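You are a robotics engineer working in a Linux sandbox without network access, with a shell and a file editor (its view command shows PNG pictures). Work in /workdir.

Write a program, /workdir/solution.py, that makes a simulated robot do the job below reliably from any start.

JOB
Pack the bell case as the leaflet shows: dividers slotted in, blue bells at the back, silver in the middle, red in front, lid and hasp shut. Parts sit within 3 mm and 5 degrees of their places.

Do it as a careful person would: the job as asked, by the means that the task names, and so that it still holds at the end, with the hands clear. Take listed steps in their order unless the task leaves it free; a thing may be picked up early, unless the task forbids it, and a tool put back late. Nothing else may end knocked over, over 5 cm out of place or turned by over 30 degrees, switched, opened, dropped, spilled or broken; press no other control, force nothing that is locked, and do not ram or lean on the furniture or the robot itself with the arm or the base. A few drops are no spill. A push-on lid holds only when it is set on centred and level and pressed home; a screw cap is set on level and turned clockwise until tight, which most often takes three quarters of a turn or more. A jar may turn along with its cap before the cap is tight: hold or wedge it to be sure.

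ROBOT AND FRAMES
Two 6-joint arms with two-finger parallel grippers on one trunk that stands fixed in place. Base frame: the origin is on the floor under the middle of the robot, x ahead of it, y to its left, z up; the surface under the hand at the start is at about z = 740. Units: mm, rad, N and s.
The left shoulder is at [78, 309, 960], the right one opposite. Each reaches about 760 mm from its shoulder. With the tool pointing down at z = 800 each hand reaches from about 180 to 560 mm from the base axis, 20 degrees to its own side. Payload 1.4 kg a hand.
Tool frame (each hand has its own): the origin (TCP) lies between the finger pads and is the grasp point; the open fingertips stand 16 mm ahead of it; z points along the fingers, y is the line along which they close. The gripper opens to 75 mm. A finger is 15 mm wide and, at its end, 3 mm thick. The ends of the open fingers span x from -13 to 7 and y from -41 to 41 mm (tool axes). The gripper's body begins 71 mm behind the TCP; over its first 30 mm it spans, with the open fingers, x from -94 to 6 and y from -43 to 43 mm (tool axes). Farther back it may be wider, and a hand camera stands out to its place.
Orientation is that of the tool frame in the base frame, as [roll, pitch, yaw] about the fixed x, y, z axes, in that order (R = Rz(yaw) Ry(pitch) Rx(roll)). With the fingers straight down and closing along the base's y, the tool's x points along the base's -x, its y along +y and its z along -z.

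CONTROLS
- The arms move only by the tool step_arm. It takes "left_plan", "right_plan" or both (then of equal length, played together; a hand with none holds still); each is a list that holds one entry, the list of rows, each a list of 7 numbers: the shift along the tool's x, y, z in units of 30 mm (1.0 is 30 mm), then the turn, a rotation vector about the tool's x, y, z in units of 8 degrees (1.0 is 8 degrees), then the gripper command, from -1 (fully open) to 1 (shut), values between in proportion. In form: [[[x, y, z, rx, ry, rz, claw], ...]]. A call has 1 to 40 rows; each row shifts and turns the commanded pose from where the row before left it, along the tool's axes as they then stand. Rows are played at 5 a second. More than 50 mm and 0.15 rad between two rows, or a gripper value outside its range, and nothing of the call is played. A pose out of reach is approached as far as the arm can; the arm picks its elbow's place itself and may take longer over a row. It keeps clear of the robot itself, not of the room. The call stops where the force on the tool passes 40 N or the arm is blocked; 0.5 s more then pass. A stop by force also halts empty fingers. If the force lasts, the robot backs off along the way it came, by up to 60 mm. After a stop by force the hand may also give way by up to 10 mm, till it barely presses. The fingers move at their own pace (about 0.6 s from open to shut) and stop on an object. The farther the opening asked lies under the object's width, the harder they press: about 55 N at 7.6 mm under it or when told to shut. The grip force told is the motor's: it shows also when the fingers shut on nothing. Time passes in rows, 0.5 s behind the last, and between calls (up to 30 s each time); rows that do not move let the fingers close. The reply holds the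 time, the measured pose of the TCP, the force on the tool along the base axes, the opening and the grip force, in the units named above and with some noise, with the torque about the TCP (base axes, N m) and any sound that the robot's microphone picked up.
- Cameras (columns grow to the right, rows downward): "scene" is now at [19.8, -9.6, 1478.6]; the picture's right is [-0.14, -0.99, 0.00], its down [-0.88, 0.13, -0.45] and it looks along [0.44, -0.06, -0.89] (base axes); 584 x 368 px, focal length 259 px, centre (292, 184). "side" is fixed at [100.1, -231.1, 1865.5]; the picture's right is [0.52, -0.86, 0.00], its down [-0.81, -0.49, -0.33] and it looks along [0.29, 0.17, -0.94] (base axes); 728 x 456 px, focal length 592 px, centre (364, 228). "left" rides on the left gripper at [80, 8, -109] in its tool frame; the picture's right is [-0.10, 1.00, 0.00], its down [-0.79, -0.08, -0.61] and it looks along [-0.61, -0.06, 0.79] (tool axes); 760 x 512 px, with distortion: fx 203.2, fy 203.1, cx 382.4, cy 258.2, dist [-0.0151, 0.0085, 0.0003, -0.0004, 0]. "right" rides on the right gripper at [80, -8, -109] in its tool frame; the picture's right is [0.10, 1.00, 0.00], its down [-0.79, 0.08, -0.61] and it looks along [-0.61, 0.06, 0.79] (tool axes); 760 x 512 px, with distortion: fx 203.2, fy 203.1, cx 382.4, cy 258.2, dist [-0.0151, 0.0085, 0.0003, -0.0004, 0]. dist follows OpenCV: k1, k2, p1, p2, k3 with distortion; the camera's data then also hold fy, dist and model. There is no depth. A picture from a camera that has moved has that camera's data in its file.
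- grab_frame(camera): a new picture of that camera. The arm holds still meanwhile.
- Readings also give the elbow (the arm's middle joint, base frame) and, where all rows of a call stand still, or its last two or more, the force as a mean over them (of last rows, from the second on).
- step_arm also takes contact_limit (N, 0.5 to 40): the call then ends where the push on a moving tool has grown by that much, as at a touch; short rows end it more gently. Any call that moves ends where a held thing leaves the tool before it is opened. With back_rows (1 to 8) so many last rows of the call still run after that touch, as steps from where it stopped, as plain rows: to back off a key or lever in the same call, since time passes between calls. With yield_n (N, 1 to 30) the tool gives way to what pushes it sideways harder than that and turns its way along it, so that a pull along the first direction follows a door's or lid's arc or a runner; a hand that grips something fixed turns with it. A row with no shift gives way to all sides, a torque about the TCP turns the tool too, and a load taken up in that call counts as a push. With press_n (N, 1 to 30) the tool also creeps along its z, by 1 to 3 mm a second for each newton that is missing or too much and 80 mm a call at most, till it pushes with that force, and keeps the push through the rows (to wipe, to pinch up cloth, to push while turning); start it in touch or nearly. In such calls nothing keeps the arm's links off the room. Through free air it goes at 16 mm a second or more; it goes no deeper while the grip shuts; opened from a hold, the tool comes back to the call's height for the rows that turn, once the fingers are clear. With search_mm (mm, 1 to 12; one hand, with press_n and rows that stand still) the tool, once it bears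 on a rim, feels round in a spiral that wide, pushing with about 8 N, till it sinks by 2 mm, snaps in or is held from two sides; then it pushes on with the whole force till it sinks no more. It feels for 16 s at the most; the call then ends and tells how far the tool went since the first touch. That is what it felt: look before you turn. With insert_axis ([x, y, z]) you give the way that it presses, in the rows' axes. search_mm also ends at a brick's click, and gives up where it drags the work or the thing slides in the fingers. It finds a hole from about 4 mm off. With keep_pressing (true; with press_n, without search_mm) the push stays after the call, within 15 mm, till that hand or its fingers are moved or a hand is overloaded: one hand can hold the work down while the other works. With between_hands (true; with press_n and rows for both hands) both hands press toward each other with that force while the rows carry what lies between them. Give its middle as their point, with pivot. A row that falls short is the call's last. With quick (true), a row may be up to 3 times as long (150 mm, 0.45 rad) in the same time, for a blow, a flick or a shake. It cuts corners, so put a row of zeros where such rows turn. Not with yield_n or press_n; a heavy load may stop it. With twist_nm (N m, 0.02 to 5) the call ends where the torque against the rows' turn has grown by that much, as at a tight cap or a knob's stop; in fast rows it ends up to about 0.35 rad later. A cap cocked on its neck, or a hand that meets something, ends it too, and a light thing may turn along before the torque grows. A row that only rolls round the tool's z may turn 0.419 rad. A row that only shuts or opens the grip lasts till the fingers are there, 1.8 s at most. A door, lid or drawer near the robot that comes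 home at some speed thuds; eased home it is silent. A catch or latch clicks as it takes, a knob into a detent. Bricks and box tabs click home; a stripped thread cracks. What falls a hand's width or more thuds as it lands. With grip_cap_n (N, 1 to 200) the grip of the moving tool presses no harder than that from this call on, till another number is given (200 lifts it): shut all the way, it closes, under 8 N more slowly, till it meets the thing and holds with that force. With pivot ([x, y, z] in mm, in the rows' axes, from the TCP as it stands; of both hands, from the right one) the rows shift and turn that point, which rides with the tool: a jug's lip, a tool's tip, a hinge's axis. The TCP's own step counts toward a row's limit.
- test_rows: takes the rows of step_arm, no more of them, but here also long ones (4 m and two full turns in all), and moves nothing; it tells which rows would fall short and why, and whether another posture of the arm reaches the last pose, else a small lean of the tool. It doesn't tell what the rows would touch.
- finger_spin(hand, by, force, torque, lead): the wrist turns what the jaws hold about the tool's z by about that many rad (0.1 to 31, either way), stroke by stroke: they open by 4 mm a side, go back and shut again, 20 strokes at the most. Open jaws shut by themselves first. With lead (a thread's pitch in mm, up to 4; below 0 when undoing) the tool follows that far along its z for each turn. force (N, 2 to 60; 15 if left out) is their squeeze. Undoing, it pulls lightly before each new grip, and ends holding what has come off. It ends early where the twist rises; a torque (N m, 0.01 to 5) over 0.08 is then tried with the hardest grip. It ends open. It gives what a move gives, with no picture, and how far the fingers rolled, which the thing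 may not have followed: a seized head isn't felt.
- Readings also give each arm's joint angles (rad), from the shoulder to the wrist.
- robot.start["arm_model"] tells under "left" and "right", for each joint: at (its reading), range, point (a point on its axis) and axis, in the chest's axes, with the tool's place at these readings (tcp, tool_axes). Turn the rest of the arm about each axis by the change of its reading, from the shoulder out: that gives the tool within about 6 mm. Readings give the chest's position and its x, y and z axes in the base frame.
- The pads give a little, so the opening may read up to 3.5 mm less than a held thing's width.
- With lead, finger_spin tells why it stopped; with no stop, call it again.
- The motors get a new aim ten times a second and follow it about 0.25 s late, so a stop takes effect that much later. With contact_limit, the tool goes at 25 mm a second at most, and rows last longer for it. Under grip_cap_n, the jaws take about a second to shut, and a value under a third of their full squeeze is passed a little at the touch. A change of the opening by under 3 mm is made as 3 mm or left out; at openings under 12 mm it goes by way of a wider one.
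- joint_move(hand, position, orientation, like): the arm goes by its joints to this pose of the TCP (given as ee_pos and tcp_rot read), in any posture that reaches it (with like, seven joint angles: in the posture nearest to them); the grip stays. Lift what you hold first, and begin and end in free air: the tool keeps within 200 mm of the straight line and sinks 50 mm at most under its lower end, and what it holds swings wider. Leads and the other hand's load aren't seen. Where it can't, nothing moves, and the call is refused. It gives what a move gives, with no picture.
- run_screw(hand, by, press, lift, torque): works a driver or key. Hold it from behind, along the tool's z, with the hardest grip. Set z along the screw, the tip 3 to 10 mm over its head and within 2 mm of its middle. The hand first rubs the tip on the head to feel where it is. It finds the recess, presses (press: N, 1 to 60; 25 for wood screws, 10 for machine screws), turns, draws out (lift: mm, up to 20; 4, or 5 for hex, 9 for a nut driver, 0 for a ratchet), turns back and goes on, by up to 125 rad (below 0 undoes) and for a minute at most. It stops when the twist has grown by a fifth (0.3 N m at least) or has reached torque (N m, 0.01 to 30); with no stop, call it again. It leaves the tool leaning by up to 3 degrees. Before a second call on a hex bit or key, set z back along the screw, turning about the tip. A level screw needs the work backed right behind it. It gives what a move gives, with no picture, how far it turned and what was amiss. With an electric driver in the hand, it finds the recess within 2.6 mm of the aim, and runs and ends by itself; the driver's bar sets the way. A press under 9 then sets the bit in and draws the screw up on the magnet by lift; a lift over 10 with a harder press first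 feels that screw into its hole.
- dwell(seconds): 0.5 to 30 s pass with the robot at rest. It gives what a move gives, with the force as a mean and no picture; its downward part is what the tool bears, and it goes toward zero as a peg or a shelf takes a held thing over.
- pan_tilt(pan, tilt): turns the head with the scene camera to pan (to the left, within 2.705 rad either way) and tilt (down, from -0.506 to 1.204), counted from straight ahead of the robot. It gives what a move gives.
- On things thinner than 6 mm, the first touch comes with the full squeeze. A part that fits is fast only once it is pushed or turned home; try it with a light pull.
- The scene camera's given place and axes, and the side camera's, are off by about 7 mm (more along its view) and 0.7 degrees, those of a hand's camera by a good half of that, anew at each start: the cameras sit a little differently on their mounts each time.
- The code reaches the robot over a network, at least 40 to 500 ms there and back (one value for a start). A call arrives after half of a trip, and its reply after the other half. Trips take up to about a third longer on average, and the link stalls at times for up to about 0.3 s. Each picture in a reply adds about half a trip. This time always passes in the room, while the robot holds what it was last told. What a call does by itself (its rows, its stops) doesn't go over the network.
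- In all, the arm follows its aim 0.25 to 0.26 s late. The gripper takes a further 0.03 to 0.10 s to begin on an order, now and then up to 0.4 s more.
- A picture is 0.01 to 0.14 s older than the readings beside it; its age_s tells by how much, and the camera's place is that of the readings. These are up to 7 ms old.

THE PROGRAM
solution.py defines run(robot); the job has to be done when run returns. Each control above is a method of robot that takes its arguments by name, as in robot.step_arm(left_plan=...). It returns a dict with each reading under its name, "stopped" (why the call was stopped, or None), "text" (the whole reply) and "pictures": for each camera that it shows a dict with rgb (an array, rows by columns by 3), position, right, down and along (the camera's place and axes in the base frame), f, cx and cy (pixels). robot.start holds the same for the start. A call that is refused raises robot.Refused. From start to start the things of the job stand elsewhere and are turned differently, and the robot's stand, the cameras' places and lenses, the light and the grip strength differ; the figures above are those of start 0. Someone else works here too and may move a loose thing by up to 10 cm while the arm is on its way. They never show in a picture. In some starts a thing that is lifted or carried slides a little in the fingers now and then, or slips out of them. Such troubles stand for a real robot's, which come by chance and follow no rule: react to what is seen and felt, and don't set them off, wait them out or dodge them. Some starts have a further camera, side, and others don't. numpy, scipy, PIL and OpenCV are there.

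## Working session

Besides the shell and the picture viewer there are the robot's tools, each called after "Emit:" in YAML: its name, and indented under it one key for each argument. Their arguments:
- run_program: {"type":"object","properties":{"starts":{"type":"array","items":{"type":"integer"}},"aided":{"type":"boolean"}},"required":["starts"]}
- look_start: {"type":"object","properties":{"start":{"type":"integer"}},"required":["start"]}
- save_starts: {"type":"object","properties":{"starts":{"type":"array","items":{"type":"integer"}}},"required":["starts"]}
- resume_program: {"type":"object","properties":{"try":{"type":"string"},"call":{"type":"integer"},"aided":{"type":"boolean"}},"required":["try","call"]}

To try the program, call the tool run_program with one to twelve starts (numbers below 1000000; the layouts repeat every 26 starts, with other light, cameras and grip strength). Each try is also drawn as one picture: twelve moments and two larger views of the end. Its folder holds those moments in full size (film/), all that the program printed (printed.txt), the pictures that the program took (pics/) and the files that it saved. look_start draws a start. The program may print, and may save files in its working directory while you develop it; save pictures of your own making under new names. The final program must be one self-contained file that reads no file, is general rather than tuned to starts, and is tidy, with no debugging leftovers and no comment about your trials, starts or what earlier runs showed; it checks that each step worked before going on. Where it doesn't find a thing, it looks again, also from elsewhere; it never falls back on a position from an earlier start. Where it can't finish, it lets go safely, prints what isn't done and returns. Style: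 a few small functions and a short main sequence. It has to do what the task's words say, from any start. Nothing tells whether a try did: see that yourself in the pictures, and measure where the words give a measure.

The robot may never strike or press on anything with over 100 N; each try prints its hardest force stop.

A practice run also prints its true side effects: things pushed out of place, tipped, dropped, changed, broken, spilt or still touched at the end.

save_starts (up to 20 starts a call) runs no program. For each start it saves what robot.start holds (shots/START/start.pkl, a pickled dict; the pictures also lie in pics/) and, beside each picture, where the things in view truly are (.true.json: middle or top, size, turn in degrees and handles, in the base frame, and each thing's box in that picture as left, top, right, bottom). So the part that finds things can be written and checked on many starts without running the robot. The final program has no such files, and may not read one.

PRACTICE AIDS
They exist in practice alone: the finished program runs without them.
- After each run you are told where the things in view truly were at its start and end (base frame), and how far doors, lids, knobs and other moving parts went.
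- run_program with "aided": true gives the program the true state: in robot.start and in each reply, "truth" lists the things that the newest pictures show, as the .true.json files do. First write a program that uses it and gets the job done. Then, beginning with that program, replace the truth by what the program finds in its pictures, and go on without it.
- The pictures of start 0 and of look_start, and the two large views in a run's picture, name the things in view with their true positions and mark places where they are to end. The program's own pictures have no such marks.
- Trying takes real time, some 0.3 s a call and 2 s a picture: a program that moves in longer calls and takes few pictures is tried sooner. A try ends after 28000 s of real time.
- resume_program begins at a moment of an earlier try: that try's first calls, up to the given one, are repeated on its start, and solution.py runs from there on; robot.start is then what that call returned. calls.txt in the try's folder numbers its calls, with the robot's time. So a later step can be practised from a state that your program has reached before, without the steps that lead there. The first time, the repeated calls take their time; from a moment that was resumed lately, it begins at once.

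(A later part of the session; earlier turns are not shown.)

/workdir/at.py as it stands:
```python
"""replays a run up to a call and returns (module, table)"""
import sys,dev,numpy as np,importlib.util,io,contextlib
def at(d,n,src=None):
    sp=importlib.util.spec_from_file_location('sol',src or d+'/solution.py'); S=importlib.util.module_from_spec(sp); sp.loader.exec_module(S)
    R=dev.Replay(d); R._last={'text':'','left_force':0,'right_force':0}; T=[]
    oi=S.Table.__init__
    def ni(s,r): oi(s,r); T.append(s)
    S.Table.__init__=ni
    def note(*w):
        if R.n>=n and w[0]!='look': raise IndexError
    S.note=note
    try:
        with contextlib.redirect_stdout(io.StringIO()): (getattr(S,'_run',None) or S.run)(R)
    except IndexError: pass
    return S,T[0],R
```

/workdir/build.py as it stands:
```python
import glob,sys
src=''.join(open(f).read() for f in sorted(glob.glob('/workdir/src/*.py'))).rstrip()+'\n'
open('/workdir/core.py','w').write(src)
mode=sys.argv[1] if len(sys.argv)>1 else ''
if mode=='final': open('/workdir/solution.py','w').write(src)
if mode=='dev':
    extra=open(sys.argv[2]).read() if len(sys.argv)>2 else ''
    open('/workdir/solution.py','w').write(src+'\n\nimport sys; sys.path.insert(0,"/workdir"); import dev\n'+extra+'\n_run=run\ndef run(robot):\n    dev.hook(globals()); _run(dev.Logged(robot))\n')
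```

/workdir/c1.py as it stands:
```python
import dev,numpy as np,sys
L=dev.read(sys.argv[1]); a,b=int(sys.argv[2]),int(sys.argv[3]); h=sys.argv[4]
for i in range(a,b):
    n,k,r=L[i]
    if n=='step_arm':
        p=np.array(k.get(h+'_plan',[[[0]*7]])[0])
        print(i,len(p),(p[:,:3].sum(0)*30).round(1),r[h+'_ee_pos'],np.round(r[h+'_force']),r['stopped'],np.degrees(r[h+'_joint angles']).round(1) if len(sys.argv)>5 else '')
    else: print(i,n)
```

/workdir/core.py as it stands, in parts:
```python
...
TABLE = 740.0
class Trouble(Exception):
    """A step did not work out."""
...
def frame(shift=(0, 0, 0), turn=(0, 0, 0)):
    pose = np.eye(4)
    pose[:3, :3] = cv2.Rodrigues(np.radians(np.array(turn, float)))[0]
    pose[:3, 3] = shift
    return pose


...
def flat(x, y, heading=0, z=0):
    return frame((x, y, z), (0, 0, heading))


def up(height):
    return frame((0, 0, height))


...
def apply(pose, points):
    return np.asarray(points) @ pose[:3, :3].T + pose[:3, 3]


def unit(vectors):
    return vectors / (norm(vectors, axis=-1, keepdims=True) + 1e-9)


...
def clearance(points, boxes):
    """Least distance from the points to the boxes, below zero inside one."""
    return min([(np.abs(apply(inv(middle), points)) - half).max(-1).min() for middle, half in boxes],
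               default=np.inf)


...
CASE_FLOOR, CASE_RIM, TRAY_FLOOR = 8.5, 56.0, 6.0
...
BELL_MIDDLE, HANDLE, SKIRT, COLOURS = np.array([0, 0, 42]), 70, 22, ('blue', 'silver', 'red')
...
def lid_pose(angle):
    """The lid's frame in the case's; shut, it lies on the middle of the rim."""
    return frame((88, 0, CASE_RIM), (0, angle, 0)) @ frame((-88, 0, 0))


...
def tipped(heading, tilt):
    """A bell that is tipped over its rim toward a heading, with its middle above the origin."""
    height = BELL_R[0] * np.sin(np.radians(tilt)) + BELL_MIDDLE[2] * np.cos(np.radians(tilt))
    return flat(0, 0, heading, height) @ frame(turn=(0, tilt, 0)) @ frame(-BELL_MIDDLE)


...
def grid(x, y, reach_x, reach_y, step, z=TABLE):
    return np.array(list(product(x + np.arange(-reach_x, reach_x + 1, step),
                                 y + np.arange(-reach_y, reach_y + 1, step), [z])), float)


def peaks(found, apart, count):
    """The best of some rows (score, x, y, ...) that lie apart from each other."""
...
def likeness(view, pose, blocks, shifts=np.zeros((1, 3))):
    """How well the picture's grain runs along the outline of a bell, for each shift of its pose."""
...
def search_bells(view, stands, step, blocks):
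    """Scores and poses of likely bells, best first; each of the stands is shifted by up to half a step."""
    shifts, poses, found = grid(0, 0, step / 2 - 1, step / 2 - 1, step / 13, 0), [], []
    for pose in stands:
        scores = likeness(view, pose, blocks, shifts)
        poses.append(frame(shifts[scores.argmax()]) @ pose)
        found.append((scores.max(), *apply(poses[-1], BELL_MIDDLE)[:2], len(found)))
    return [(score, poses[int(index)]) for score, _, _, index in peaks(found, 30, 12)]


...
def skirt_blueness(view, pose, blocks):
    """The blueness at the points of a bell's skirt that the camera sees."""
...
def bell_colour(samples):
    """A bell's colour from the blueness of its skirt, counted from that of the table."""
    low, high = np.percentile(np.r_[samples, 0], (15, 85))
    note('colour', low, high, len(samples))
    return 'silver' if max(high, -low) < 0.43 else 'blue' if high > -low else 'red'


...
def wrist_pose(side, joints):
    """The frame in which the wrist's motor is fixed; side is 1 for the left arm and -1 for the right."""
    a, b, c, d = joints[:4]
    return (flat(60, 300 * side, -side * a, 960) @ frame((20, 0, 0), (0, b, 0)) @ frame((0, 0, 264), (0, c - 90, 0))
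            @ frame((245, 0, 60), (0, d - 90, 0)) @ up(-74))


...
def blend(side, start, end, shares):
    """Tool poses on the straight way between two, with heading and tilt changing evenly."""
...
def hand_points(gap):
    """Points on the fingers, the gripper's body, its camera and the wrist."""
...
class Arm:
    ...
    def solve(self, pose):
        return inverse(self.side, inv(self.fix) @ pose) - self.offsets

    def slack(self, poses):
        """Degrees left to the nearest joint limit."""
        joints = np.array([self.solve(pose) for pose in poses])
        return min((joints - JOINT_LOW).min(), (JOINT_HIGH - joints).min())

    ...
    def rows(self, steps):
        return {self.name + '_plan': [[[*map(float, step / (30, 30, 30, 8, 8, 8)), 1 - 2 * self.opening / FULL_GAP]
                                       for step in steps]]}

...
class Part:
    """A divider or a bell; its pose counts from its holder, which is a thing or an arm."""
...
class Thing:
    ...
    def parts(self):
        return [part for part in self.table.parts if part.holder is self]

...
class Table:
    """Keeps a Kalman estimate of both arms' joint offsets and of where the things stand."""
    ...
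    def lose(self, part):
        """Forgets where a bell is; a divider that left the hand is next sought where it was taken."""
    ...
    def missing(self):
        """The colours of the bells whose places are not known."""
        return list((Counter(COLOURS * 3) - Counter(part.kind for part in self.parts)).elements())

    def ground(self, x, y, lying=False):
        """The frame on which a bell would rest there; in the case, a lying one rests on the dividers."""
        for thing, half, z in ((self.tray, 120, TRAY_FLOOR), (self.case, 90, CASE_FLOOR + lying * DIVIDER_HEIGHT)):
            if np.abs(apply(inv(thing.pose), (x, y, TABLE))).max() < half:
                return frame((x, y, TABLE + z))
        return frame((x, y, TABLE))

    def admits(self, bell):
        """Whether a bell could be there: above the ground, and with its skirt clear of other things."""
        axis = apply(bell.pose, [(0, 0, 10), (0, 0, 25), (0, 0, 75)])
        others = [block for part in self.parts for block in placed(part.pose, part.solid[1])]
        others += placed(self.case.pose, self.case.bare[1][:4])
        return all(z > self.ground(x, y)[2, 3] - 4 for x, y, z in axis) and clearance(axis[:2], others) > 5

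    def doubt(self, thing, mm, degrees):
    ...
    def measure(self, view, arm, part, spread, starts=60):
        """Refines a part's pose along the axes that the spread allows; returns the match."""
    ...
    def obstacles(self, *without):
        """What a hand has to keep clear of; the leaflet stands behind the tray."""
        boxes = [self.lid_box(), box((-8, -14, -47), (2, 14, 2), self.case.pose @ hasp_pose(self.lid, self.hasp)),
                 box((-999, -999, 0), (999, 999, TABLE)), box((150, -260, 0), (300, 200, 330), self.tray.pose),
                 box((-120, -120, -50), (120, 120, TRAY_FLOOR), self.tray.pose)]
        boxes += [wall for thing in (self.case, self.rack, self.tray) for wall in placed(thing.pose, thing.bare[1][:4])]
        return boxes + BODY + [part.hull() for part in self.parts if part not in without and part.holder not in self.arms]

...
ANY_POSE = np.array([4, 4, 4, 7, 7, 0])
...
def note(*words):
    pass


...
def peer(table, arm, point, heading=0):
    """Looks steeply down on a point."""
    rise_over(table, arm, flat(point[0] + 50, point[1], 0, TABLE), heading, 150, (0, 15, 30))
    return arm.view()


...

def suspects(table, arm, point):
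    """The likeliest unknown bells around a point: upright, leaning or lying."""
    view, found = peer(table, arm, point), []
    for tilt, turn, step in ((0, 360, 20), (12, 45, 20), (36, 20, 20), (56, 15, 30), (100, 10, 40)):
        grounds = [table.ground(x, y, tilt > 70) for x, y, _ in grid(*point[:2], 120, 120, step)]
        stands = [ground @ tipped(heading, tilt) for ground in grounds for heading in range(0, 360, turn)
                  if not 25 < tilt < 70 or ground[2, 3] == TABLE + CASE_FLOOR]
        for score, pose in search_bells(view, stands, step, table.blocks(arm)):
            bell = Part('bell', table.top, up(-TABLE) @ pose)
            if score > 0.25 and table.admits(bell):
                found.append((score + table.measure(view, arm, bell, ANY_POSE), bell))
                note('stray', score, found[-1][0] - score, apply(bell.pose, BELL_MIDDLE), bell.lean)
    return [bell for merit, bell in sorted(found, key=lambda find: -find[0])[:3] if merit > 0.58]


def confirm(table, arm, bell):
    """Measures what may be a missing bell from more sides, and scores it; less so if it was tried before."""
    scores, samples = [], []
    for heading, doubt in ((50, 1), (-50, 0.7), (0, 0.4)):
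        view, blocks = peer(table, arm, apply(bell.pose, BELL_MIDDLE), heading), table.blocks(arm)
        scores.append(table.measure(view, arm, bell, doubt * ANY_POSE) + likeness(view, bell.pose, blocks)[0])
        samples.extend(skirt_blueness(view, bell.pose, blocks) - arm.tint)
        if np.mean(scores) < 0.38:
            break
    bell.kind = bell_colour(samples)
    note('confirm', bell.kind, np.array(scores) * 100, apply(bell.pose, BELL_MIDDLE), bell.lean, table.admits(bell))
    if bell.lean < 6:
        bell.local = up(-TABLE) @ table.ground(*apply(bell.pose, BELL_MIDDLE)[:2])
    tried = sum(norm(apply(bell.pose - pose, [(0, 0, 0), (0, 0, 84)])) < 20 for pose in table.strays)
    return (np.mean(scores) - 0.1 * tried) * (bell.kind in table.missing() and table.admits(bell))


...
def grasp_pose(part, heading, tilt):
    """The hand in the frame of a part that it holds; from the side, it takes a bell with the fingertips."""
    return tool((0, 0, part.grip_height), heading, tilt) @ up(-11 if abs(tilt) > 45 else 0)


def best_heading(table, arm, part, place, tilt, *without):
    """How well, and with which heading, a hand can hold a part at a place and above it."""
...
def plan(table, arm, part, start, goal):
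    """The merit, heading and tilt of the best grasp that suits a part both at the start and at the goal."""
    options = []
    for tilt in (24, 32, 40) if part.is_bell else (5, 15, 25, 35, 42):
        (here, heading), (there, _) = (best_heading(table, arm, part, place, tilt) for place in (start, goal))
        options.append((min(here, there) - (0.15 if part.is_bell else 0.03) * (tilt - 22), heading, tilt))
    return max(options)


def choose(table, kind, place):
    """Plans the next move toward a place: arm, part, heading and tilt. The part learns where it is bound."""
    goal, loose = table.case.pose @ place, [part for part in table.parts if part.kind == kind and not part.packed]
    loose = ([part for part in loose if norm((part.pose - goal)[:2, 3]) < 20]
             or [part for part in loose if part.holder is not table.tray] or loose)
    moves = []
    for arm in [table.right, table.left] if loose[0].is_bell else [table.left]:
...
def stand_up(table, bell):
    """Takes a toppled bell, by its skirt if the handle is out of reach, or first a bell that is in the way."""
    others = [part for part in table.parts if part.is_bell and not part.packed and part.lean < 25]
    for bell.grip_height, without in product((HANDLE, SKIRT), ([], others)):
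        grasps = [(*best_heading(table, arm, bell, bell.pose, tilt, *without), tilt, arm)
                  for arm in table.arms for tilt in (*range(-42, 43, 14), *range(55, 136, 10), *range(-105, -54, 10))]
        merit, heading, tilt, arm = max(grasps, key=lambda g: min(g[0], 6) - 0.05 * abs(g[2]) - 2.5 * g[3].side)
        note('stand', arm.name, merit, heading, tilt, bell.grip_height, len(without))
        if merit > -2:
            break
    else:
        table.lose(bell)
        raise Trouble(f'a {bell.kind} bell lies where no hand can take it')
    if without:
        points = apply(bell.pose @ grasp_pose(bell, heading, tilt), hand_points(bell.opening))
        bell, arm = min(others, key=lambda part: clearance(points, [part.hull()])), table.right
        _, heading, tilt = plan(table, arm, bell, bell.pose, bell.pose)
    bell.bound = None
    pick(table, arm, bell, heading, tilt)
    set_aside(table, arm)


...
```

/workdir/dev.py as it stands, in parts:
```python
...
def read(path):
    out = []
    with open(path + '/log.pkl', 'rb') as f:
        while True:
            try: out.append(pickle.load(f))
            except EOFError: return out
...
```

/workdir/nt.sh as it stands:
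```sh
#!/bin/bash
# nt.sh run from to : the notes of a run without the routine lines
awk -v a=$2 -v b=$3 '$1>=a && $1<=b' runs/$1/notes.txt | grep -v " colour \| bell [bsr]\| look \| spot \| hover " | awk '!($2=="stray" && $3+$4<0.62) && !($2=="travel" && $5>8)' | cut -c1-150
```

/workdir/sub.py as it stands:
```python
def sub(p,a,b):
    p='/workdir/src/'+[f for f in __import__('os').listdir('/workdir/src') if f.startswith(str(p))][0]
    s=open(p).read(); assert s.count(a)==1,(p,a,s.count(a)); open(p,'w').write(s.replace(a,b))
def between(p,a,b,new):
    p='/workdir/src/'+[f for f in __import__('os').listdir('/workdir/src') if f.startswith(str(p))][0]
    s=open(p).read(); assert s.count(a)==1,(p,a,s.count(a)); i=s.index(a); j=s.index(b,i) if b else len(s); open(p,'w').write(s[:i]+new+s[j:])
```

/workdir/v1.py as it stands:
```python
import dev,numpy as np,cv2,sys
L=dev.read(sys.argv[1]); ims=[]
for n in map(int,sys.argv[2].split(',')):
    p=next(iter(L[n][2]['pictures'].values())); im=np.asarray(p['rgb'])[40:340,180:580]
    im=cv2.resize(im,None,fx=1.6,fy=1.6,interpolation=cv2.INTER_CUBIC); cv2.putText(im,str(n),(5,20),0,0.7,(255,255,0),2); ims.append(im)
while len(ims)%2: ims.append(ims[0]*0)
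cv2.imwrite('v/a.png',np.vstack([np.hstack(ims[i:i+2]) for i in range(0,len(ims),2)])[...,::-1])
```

Emit:
resume_program:
  try: "037_start28"
  call: 248
  aided: true

```text
start 28: the program ran to its end; ended at 2888 s after 846 calls; force stops 0; side effects: none; picture: runs/038_start28/film.png
truly, at the start (base frame, mm): bell case middle [430.0, -28.0, 768.0], turned -83.0 degrees; long divider middle [462.0, 274.0, 767.0], turned -80.0 degrees; short divider middle [383.0, 261.0, 767.0], turned -80.0 degrees; long divider middle [423.0, 268.0, 767.0], turned -80.0 degrees; short divider middle [344.0, 254.0, 767.0], turned -80.0 degrees; blue souvenir bell middle [459.0, -286.0, 788.0], turned 92.0 degrees; blue souvenir bell middle [312.0, -366.0, 788.0], turned 92.0 degrees; blue souvenir bell middle [382.0, -214.0, 788.0], turned 92.0 degrees; silver souvenir bell middle [307.0, -216.0, 788.0], turned 92.0 degrees; silver souvenir bell middle [462.0, -361.0, 788.0], turned 92.0 degrees; silver souvenir bell middle [384.0, -289.0, 788.0], turned 92.0 degrees; red souvenir bell middle [387.0, -364.0, 788.0], turned 92.0 degrees; red souvenir bell middle [457.0, -211.0, 788.0], turned 92.0 degrees; red souvenir bell middle [309.0, -291.0, 788.0], turned 92.0 degrees; souvenir bell tray middle [384.0, -289.0, 747.0], turned -88.0 degrees; brass hasp middle [563.0, -11.0, 991.0], turned to 80.0 degrees (shut 0.0, open 100.0)
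truly, at the end (base frame, mm): bell case middle [422.0, -39.0, 768.0], turned -84.0 degrees; long divider middle [399.0, -42.0, 769.0], turned -84.0 degrees; short divider middle [428.0, -68.0, 769.0], turned 6.0 degrees; long divider middle [451.0, -36.0, 769.0], turned -84.0 degrees; short divider middle [422.0, -10.0, 769.0], turned 6.0 degrees; blue souvenir bell middle [462.0, -71.0, 791.0], turned -126.0 degrees; blue souvenir bell middle [478.0, -34.0, 790.0], turned 52.0 degrees; blue souvenir bell middle [472.0, 25.0, 790.0], turned 99.0 degrees; silver souvenir bell middle [307.0, -216.0, 788.0], turned 92.0 degrees; silver souvenir bell middle [462.0, -361.0, 788.0], turned 92.0 degrees; silver souvenir bell middle [384.0, -289.0, 788.0], turned 92.0 degrees; red souvenir bell middle [387.0, -364.0, 788.0], turned 92.0 degrees; red souvenir bell middle [457.0, -211.0, 788.0], turned 92.0 degrees; red souvenir bell middle [309.0, -291.0, 788.0], turned 92.0 degrees; souvenir bell tray middle [384.0, -289.0, 747.0], turned -88.0 degrees; divider tray middle [403.0, 264.0, 753.0], turned -81.0 degrees
truly, parts that move: brass hasp turns from 0 (shut) to 100 (open) degrees: 80 at the start, 80 to 80 on the way, 80 at the end; bell case lid turns from 0 (shut) to 100 (open) degrees: 100 at the start, 100 to 100 on the way, 100 at the end
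packed 6 missing ['blue']
41 Trouble: a blue bell lies where no hand can take it
295 Trouble: a blue bell was not found
314 Trouble: a blue bell lies where no hand can take it
565 Trouble: a blue bell was not found
611 Trouble: a blue bell lies where no hand can take it
841 Trouble: a blue bell was not found
FAILED 7
```

```bash
cd /workdir && ./nt.sh 038_start28 20 620 | grep -v "measure bell\|stray" | awk '$2!="confirm" || ($3=="blue")' | cut -c1-120 | head -50; ls runs/038_start28/film | head -20; grep -n "grab_frame" runs/038_start28/calls.txt | head -20 | tr '\n' ' '
```

```text
 25 calibrate 0.86 [ 5.2 -0.2 -1.1  0.2  0.4 -0.2]
 41 confirm blue [107.8  77.9  98.0] [462.4 -68.3 790.2] 51.50 True
 41 stand right -2.41 -168 -14 70 0
 41 stand right -2.41 -168 -14 70 6
 41 stand right -8.73 0 0 22 0
 41 stand right -8.73 0 0 22 6
 41 TROUBLE a blue bell lies where no hand can take it
 87 confirm blue [49.7 30.0 34.2] [468.0 -89.2 789.6] 43.06 True
295 TROUBLE a blue bell was not found
314 confirm blue [112.2  74.0  92.2] [462.1 -68.9 790.2] 51.56 True
314 stand right -2.20 -168 -14 70 0
314 stand right -2.20 -168 -14 70 6
314 stand right -8.79 0 0 22 0
314 stand right -8.79 0 0 22 6
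314 TROUBLE a blue bell lies where no hand can take it
565 TROUBLE a blue bell was not found
611 confirm blue [110.6  76.2  99.1] [462.2 -69.0 789.6] 51.72 True
611 stand right -2.81 -168 -14 70 0
611 stand right -2.81 -168 -14 70 6
611 stand right -8.77 0 0 22 0
611 stand right -8.77 0 0 22 6
611 TROUBLE a blue bell lies where no hand can take it
00_0s.png
01_81s.png
02_167s.png
03_338s.png
04_609s.png
05_851s.png
06_1270s.png
07_1662s.png
08_2085s.png
09_2341s.png
10_2735s.png
11_2888s.png
4:4 9.6 s grab_frame 6:6 15.0 s grab_frame 8:8 17.9 s grab_frame 10:10 22.2 s grab_frame 12:12 24.8 s grab_frame 15:15 31.5 s grab_frame 17:17 34.4 s grab_frame 19:19 38.5 s grab_frame 21:21 44.2 s grab_frame 23:23 46.3 s grab_frame 32:32 62.8 s grab_frame 37:37 68.5 s grab_frame 40:40 71.7 s grab_frame 52:52 95.0 s grab_frame 54:54 99.3 s grab_frame 56:56 101.3 s grab_frame 64:64 116.7 s grab_frame 69:69 122.3 s grab_frame 71:71 124.0 s grab_frame 76:76 129.6 s grab_frame 
```

```bash
cd /workdir && python3 - <<'E'
import dev,numpy as np
for d in ('037_start28','038_start28'):
    L=dev.read('runs/'+d); last=None; o=[]
    for i,(n,k,r) in enumerate(L):
        t=next((t for t in r.get('truth',[]) if t['name']=='bell case'),None)
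        if t and t['centre']!=last: o.append((i,t['centre'][:2])); last=t['centre']
    print(d,o)
print([ (i,n) for i,(n,k,r) in enumerate(L[:42]) if n=='grab_frame'])
E
python3 v1.py runs/038_start28 33,35,37,39 2>&1 | tail -1 || true
```

```text
037_start28 [(0, [430.0, -28.0]), (250, [430.0, -27.0]), (251, [424.0, -33.0])]
038_start28 [(0, [430.0, -28.0]), (5, [430.0, -27.0]), (6, [422.0, -39.0])]
[(10, 'grab_frame'), (12, 'grab_frame'), (14, 'grab_frame'), (16, 'grab_frame'), (18, 'grab_frame'), (20, 'grab_frame'), (22, 'grab_frame'), (25, 'grab_frame'), (26, 'grab_frame'), (28, 'grab_frame'), (31, 'grab_frame'), (35, 'grab_frame'), (39, 'grab_frame'), (41, 'grab_frame')]
StopIteration
```

```bash
cd /workdir && awk '$1>=248 && $1<=252' runs/037_start28/notes.txt | cut -c1-100 | head; python3 c1.py runs/037_start28 249 252 right j; cat > t16.py <<'E'
from at import *
S,tb,R=at('runs/037_start28',250); np.set_printoptions(precision=0,suppress=True)
a=tb.right; L=R.L
def pose(i):
    a.read(L[i][2]); return a.pose
A,B=pose(250),pose(251); ob=tb.obstacles(); pts=S.hand_points(26)
for s,p in zip(np.linspace(0,1,21)[:9],S.blend(-1,A,B,np.linspace(0,1,21)[:9])):
    P=S.apply(p,pts); W=S.apply(S.wrist_pose(-1,a.solve(p)),S.WRIST_MOTOR)
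    c=[(round(float(S.clearance(Q,[b])),1),j,nm) for j,b in enumerate(ob) for nm,Q in(('hand',P),('wrist',W))]
    k=np.argmin([S.clearance(q[None],ob[:2]) for q in P])
    print(s.round(2),p[:3,3],sorted(c)[:2],pts[k],S.apply(S.inv(tb.case.pose@S.lid_pose(100)),P[k]),'tip',S.apply(S.inv(tb.case.pose@S.lid_pose(100)),S.apply(p,(0,0,16))))
E
python3 t16.py; python3 v1.py runs/038_start28 31,35,39,41
```

```text
248 TROUBLE stopped in row 5 (right hand): the held thing left the tool; the commanded pose is now t
251 travel right 1 19.46 15
249 1 [0 0 0] [471.1, -81.6, 802.0] [-0.  0.  0.] None [ 36.   35.2   0.  108.5   4.5 123.3  45.5]
250 3 [0. 0. 0.] [472.6, -84.2, 804.0] [0. 0. 1.] None [ 36.1  35.1   0.  108.5   4.4 124.5  45.5]
251 11 [-77.5   4.6 -70. ] [471.9, -82.3, 899.9] [ 0. -0. -1.] None [ 35.9  24.8   0.   99.3  24.3 123.4  45.3]
0.0 [477. -96. 802.] [(0.6, 23, 'hand'), (4.2, 7, 'hand')] [-5. 16. 16.] [ 96. -54. -37.] tip [102. -67. -47.]
0.05 [477. -96. 806.] [(0.6, 23, 'hand'), (4.3, 7, 'hand')] [-5. 16. 16.] [ 91. -54. -38.] tip [ 97. -67. -48.]
0.1 [477. -95. 811.] [(4.5, 23, 'hand'), (7.0, 7, 'hand')] [-5. 16. 16.] [ 87. -54. -39.] tip [ 92. -67. -48.]
0.15 [477. -95. 816.] [(8.2, 7, 'hand'), (9.3, 23, 'hand')] [-5. 16. 16.] [ 82. -54. -40.] tip [ 88. -66. -49.]
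0.2 [477. -95. 821.] [(8.8, 7, 'hand'), (14.1, 23, 'hand')] [-5. 16. 16.] [ 77. -54. -41.] tip [ 83. -66. -50.]
0.25 [477. -95. 826.] [(13.6, 7, 'hand'), (15.5, 27, 'hand')] [-5. 16. 16.] [ 73. -53. -42.] tip [ 78. -66. -51.]
0.3 [477. -95. 831.] [(15.4, 27, 'hand'), (18.4, 7, 'hand')] [-5. 16. 16.] [ 68. -53. -43.] tip [ 74. -66. -52.]
0.35 [477. -95. 835.] [(15.3, 27, 'hand'), (23.2, 7, 'hand')] [-5. 16. 16.] [ 63. -53. -44.] tip [ 69. -66. -53.]
0.4 [477. -95. 840.] [(15.2, 27, 'hand'), (28.0, 7, 'hand')] [-5. 16. 16.] [ 58. -53. -45.] tip [ 64. -66. -54.]
```

View /workdir/v/a.png

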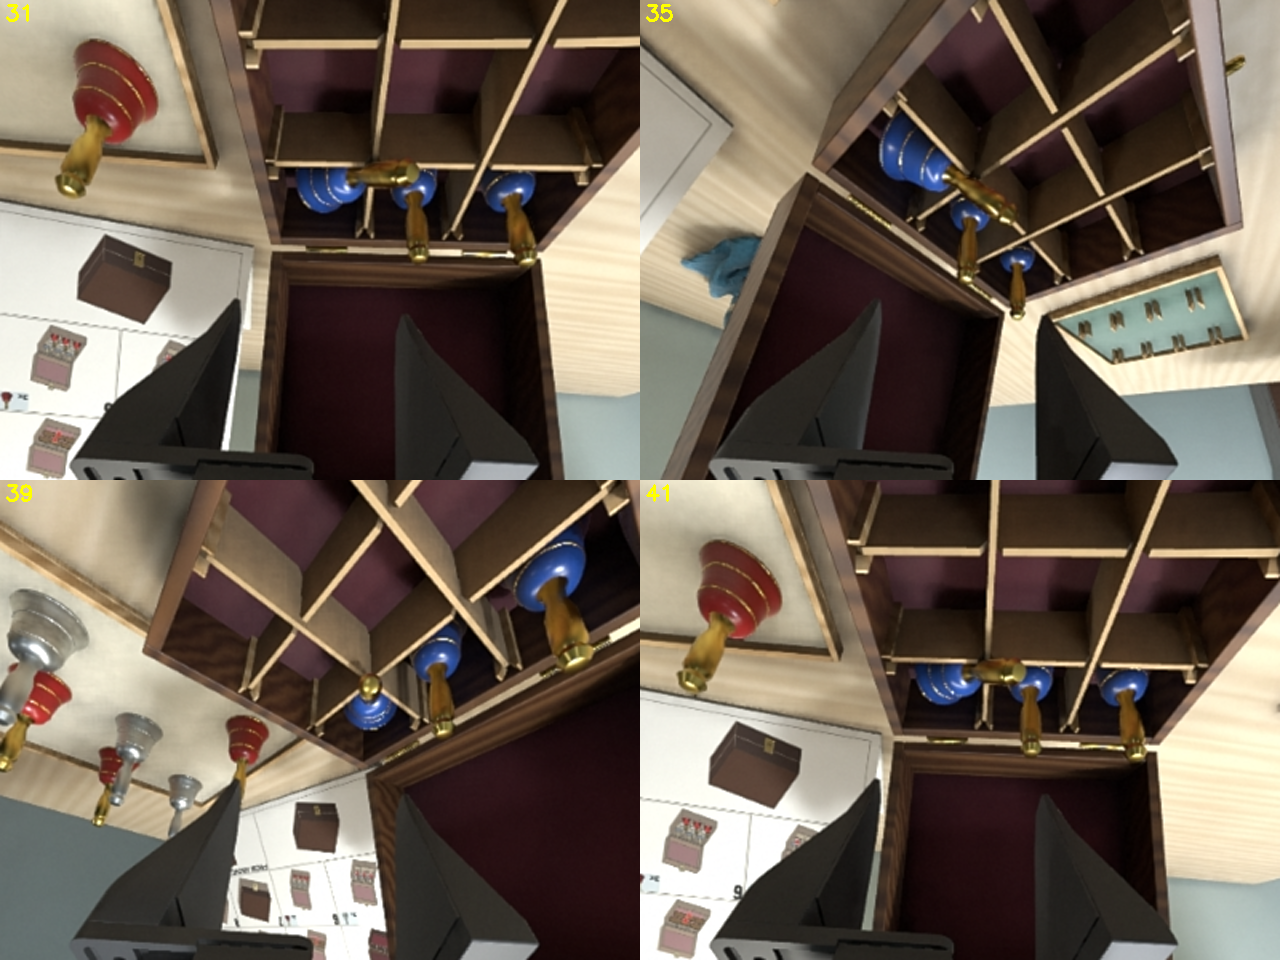

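```bash
cd /workdir && cat > t17.py <<'E'
from at import *
import pickle
S,tb,R=at('runs/038_start28',41); np.set_printoptions(precision=0,suppress=True)
bell=S.Part('blue',tb.top,None); 
import sys
fr=sys._getframe
# the stray as noted
m=np.array([462.4,-68.3,790.2]); d=S.unit(S.apply(tb.case.pose,(-19.8,22.5,0))-S.apply(tb.case.pose,(0,0,0))); h=np.degrees(np.arctan2(d[1],d[0]))
bell.local=S.up(-740)@S.frame(m)@S.flat(0,0,h)@S.frame(turn=(0,51.5,0))@S.frame(-S.BELL_MIDDLE); tb.parts.append(bell)
ob=tb.obstacles(bell); rows=[]
for arm in tb.arms:
  for tilt in (*range(-42, 43, 14), *range(55, 136, 10), *range(-105, -54, 10)):
    mer,hd=S.best_heading(tb,arm,bell,bell.pose,tilt); low=bell.pose@S.grasp_pose(bell,hd,tilt); poses=[low,S.up(48)@low,S.up(96)@low]
    pts=np.minimum(S.hand_points(26),(np.inf,np.inf,2 if abs(tilt)>45 else 16)); P=np.concatenate([S.apply(p,pts) for p in poses])
    c=sorted((round(float(S.clearance(P,[b])),1),j) for j,b in enumerate(ob))[:2]
    rows.append((round(float(mer),1),arm.name,tilt,hd,c,'slack %.0f'%arm.slack(poses),'lev %.2f'%low[2,1],'down %.0f'%np.degrees(np.arccos(-low[2,2])),arm.solve(low)))
for r in sorted(rows,key=lambda r:-r[0])[:10]: print(*r)
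print(len(ob),[p.kind for p in tb.parts])
E
python3 t17.py
```

```text
0.9 left -28 -180 [(0.9, 28), (1.5, 33)] slack 17 lev -0.00 down 24 [42. 52. 70. 37. 90. -1.]
-0.3 left -14 -180 [(-0.3, 33), (0.6, 28)] slack 45 lev -0.00 down 38 [42. 42. 93. 10. 90. -1.]
-0.6 right -28 -180 [(0.9, 28), (1.5, 33)] slack 21 lev -0.00 down 24 [ 36.  46.  80.  49. 113.  76.]
-1.5 right 28 0 [(0.3, 28), (0.9, 33)] slack 24 lev 0.00 down 24 [ 46.  48.  84.  46. 114. -93.]
-1.6 left 0 -180 [(-1.6, 33), (-1.1, 5)] slack 65 lev -0.00 down 52 [ 42.  38. 110. -17.  90.  -1.]
-1.7 right -42 -180 [(-0.3, 3), (2.0, 28)] slack 15 lev -0.00 down 10 [30. 49. 74. 54. 99. 72.]
-1.9 right -14 -180 [(-0.3, 33), (0.6, 28)] slack 25 lev -0.00 down 38 [ 41.  45.  83.  45. 127.  81.]
-2.3 left 14 -180 [(-2.2, 33), (4.4, 5)] slack 43 lev -0.00 down 66 [ 42.  40. 122. -45.  90.  -1.]
-2.6 right 14 0 [(-0.8, 33), (-0.7, 5)] slack 27 lev 0.00 down 38 [ 50.  52.  84.  45. 128. -88.]
-3.3 right 0 -180 [(-1.6, 33), (-1.1, 5)] slack 26 lev -0.00 down 52 [ 45.  47.  85.  44. 142.  86.]
34 ['silver', 'red', 'red', 'red', 'silver', 'silver', 'long', 'long', 'short', 'short', 'blue', 'blue', 'blue']
```

```bash
cd /workdir && for r in "29 31" "42 62" "296 308"; do set -- $r; echo "--"; awk -v a=$1 -v b=$2 '$1>=a && $1<=b' runs/038_start28/notes.txt | grep "stray\|confirm\|look" | cut -c1-110 | sort -s -k1,1n | awk '$2!="stray" || $3+$4>0.55' | head -14; done
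```

```text
--
 31 stray 0.28 0.35 [ 432.5 -114.4  788.6] 0.31
 31 stray 0.26 0.33 [436.6 -47.3 791.6] 5.74
 31 stray 0.43 0.34 [384.0 -18.4 796.8] 34.71
 31 stray 0.33 0.45 [473.9 -83.2 793.6] 27.95
 31 stray 0.30 0.27 [387.5 -62.8 794.1] 32.84
 31 stray 0.44 0.39 [486.9 -92.2 787.8] 56.55
 31 stray 0.40 0.57 [461.1 -66.4 790.5] 51.15
 31 stray 0.37 0.24 [512.1  16.4 785.7] 55.98
 31 stray 0.32 0.25 [ 517.5 -128.3  789.9] 57.19
 31 stray 0.42 0.43 [498.2   1.1 805.7] 109.87
 31 stray 0.40 0.30 [396.2 -25.2 800.9] 99.50
 31 stray 0.39 0.33 [501.8 -78.0 801.6] 100.54
 31 stray 0.37 0.32 [484.2  42.4 802.5] 96.52
 31 stray 0.33 0.23 [ 448.4 -154.8  749.9] 104.10
--
 49 look right tray 0.62 [-1.0  0.3 -0.2  0.0  0.1 -0.1] 0.60
 51 stray 0.26 0.32 [427.5 -55.0 793.5] 14.25
 51 stray 0.26 0.36 [ 426.0 -109.3  795.9] 18.71
 51 stray 0.35 0.31 [447.6   4.3 798.0] 33.32
 51 stray 0.31 0.32 [492.7 -86.5 796.5] 40.67
 51 stray 0.36 0.46 [ 358.0 -125.4  788.0] 57.90
 51 stray 0.45 0.38 [495.3 -13.9 804.4] 108.19
 51 stray 0.41 0.37 [495.2 -57.0 801.8] 109.76
 51 stray 0.38 0.31 [379.6 -25.7 802.3] 98.55
 51 stray 0.37 0.24 [ 488.8 -169.0  753.6] 96.42
 51 stray 0.35 0.30 [ 584.2 -155.8  752.3] 98.75
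 51 stray 0.34 0.31 [396.3  49.6 755.0] 103.56
 51 stray 0.33 0.27 [ 562.0 -131.4  755.2] 102.60
 51 stray 0.32 0.33 [447.1  -2.0 804.9] 100.15
--
302 look right tray 0.63 [-0.1  0.3 -0.6  0.0  0.1 -0.0] 0.54
304 stray 0.39 0.26 [418.8 -10.5 793.0] 22.91
304 stray 0.35 0.24 [ 397.5 -130.0  798.9] 34.45
304 stray 0.30 0.33 [491.3 -86.7 797.8] 40.30
304 stray 0.42 0.61 [462.9 -66.6 787.9] 52.13
304 stray 0.36 0.33 [491.2 -81.8 793.6] 68.38
304 stray 0.35 0.50 [ 357.9 -125.6  788.4] 58.24
304 stray 0.34 0.33 [422.1   0.3 790.5] 62.84
304 stray 0.46 0.37 [496.7 -14.1 803.9] 107.71
304 stray 0.38 0.41 [493.2 -57.8 804.0] 109.76
304 stray 0.37 0.30 [383.9 -24.5 800.5] 99.42
304 stray 0.36 0.25 [ 488.7 -169.5  753.9] 95.95
304 stray 0.34 0.34 [467.4 -33.9 800.2] 97.29
304 stray 0.33 0.28 [480.7 -97.0 798.9] 99.98
```

```bash
cd /workdir && cat > e5.py <<'E'
from sub import *
sub(30,"peaks(found, 30, 12)]","peaks(found, 15, 30)]")
between(60,"def suspects(","def confirm(",'''def suspects(table, arm, point):
    """The likeliest missing bells around a point: upright, leaning in the case, or lying."""
    view, blocks, bells, found = peer(table, arm, point), table.blocks(arm), [], []
    for tilt, turn, step in ((0, 360, 20), (12, 45, 20), (36, 20, 20), (54, 12, 20), (100, 10, 40)):
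        grounds = [table.ground(x, y, tilt > 70) for x, y, _ in grid(*point[:2], 120, 120, step)]
        stands = [ground @ tipped(heading, tilt) for ground in grounds for heading in range(0, 360, turn)
                  if not 25 < tilt < 70 or ground[2, 3] == TABLE + CASE_FLOOR]
        for score, pose in search_bells(view, stands, step, blocks):
            bell = Part(bell_colour(skirt_blueness(view, pose, blocks) - arm.tint), table.top, up(-TABLE) @ pose)
            if score > 0.25 and table.admits(bell):
                merit = table.measure(view, arm, bell, ANY_POSE) + likeness(view, bell.pose, blocks)[0]
                found.append((merit, *apply(bell.pose, BELL_MIDDLE)[:2], len(bells)))
                bells.append(bell)
                note('stray', score, merit - score, apply(bell.pose, BELL_MIDDLE), bell.lean)
    return [bells[int(index)] for merit, _, _, index in peaks(found, 6, 3) if merit > 0.55]


''')
sub(60,"(bell.kind in table.missing() and table.admits(bell))","table.admits(bell)")
sub(50,'''"""Whether a bell could be there: above the ground, and with its skirt clear of other things."""''','''"""Whether a missing bell could be there: above the ground, and with its skirt clear of other things."""''')
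sub(50,"""        return all(z > self.ground(x, y)[2, 3] - 4 for x, y, z in axis) and clearance(axis[:2], others) > 5
""","""        return (bell.kind in self.missing() and clearance(axis[:2], others) > 5
                and all(z > self.ground(x, y)[2, 3] - 4 for x, y, z in axis))
""")
between(60,"    for bell.grip_height, without in product(","    if without:",'''    options = []
    for bell.grip_height, without in product((HANDLE, SKIRT), ([], others)):
        grasps = [(*best_heading(table, arm, bell, bell.pose, tilt, *without), tilt, arm, bell.grip_height, without)
                  for arm in table.arms for tilt in (*range(-42, 43, 14), *range(55, 136, 10), *range(-105, -54, 10))]
        options.append(max(grasps, key=lambda g: min(g[0], 6) - 0.05 * abs(g[2]) - 2.5 * g[3].side))
        note('stand', options[-1][3].name, *options[-1][:3], bell.grip_height, len(without))
        if options[-1][0] > -2:
            break
    merit, heading, tilt, arm, bell.grip_height, without = max(options, key=lambda option: option[0])
    if merit < -10:
        table.lose(bell)
        raise Trouble(f'a {bell.kind} bell lies where no hand can take it')
''')
E
python3 e5.py && python3 build.py && cat > t18.py <<'E'
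from at import *
import core,time
np.set_printoptions(precision=0,suppress=True)
def port(d,n):
    S,o,R=at(d,n); tb=core.Table(R); tb.state=o.state.copy(); H={o.case:tb.case,o.rack:tb.rack,o.tray:tb.tray}
    tb.parts=[core.Part(p.kind,H[p.holder],p.local) for p in o.parts if p.holder in (o.case,o.rack,o.tray)]
    for a,b in zip(tb.arms,o.arms): a.offsets,a.fix,a.mount,a.tint,a.gap=b.offsets,b.fix,b.mount,b.tint,b.gap
    return tb,R
def sus(tb,R,n,point):
    (cam,pic),=R.L[n][2]['pictures'].items(); arm=getattr(tb,cam); arm.read(next(r for _,_,r in R.L[n::-1] if 'left_ee_pos' in r))
    arm.robot=core.SimpleNamespace(grab_frame=lambda camera:R.L[n][2]); core.peer=lambda t,a,p:a.view(); N=[]
    core.note=lambda *w: N.append(w) if w[0]=='stray' else None; t=time.time(); B=core.suspects(tb,arm,np.array(point))
    print(n,'%.0fs'%(time.time()-t),len(N),[('%.2f'%max(w[1]+w[2] for w in N if np.allclose(w[3],core.apply(b.pose,core.BELL_MIDDLE))),core.apply(b.pose,core.BELL_MIDDLE).round().tolist(),round(b.lean)) for b in B],flush=True)
if __name__=='__main__':
  if sys.argv[1]=='a':
    tb,R=port('runs/038_start28',30)
    for n in (31,51,304): sus(tb,R,n,(462,-68))
  else:
    tb,R=port('runs/037_start29',301)
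    for n in (302,328): sus(tb,R,n,(453,181))
    tb,R=port('runs/037_start25',366)
    for n in (367,): sus(tb,R,n,(310,-165))
E
export OMP_NUM_THREADS=1; (python3 t18.py a > /tmp/a.txt 2>&1 & python3 t18.py b > /tmp/b.txt 2>&1; wait); cat /tmp/a.txt /tmp/b.txt | cut -c1-200
```

```text
31 20s 2 [('1.03', [461.0, -66.0, 791.0], 51), ('0.67', [456.0, -17.0, 803.0], 97)]
51 20s 3 [('0.69', [467.0, -34.0, 801.0], 101), ('0.64', [473.0, -80.0, 794.0], 33), ('0.57', [494.0, -86.0, 796.0], 41)]
304 20s 5 [('1.06', [463.0, -66.0, 789.0], 52), ('0.62', [468.0, -91.0, 792.0], 51), ('0.60', [474.0, -80.0, 794.0], 33)]
302 21s 64 [('0.89', [531.0, 66.0, 754.0], 107), ('0.78', [451.0, 182.0, 793.0], 13), ('0.77', [467.0, 158.0, 805.0], 103)]
328 21s 56 [('0.81', [448.0, 180.0, 791.0], 5), ('0.75', [485.0, 151.0, 800.0], 105), ('0.75', [478.0, 187.0, 806.0], 103)]
367 10s 15 [('0.95', [311.0, -166.0, 787.0], 1), ('0.65', [301.0, -166.0, 791.0], 11), ('0.55', [337.0, -143.0, 792.0], 11)]
```

```bash
cd /workdir && cat > t19.py <<'E'
from t18 import *
from core import *
tb,R=port('runs/038_start28',30)
for n in (31,51,304):
    (cam,pic),=R.L[n][2]['pictures'].items(); arm=getattr(tb,cam); arm.read(next(r for _,_,r in R.L[n::-1] if 'left_ee_pos' in r))
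    arm.robot=SimpleNamespace(grab_frame=lambda camera:R.L[n][2]); view=arm.view(); blocks=tb.blocks(arm); np.set_printoptions(precision=2)
    print(n,cam,view.pose[:3,3])
    stands=[tb.ground(x,y)@tipped(h,54) for x,y,_ in grid(462,-68,40,40,20) for h in range(0,360,12)]
    for s,p in search_bells(view,stands,20,blocks)[:6]:
        b=Part(bell_colour(skirt_blueness(view,p,blocks)-arm.tint),tb.top,up(-TABLE)@p); ok=tb.admits(b); m=tb.measure(view,arm,b,ANY_POSE)
        print('  %.2f'%s,apply(p,BELL_MIDDLE).round(),'h%.0f'%np.degrees(np.arctan2(p[1,2],p[0,2])),b.kind,ok,'%.2f %.2f'%(m,likeness(view,b.pose,blocks)[0]),apply(b.pose,BELL_MIDDLE).round())
E
OMP_NUM_THREADS=1 python3 t19.py
```

```text
31 right [331.88 -91.54 950.88]
  0.47 [462. -66. 790.] h144 blue True 0.58 0.45 [461. -66. 791.]
  0.46 [502. -77. 790.] h-120 silver False 0.35 0.36 [503. -79. 790.]
  0.37 [481. -85. 790.] h156 silver False 0.24 0.16 [479. -89. 789.]
  0.35 [508. -92. 790.] h120 silver False 0.35 0.17 [507. -88. 789.]
  0.34 [504. -32. 790.] h-96 red False 0.39 0.31 [504. -31. 791.]
  0.32 [476. -31. 790.] h-72 blue False 0.30 0.15 [473. -29. 790.]
51 right [323.68 -74.7  949.42]
  0.47 [504. -77. 790.] h-120 silver False 0.33 0.30 [504. -80. 792.]
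  0.42 [461. -63. 790.] h144 blue False 0.57 0.44 [461. -66. 791.]
  0.41 [484. -79. 790.] h-156 silver False 0.40 0.20 [484. -81. 792.]
  0.35 [471. -91. 790.] h132 silver False 0.33 0.10 [472. -93. 790.]
  0.34 [505. -32. 790.] h-96 red False 0.35 0.26 [508. -32. 792.]
  0.34 [505. -94. 790.] h132 silver False 0.33 0.29 [504. -93. 790.]
304 right [322.8  -75.48 950.13]
  0.44 [504. -77. 790.] h-120 silver False 0.37 0.32 [503. -80. 791.]
  0.44 [462. -65. 790.] h144 blue True 0.59 0.47 [463. -66. 789.]
  0.43 [484. -79. 790.] h-156 silver False 0.39 0.24 [482. -80. 792.]
  0.39 [510. -91. 790.] h120 silver False 0.31 0.18 [510. -94. 791.]
  0.36 [468. -91. 790.] h-144 blue True 0.38 0.24 [468. -91. 792.]
  0.33 [459. -40. 790.] h-132 blue False 0.39 0.21 [458. -39. 790.]
```

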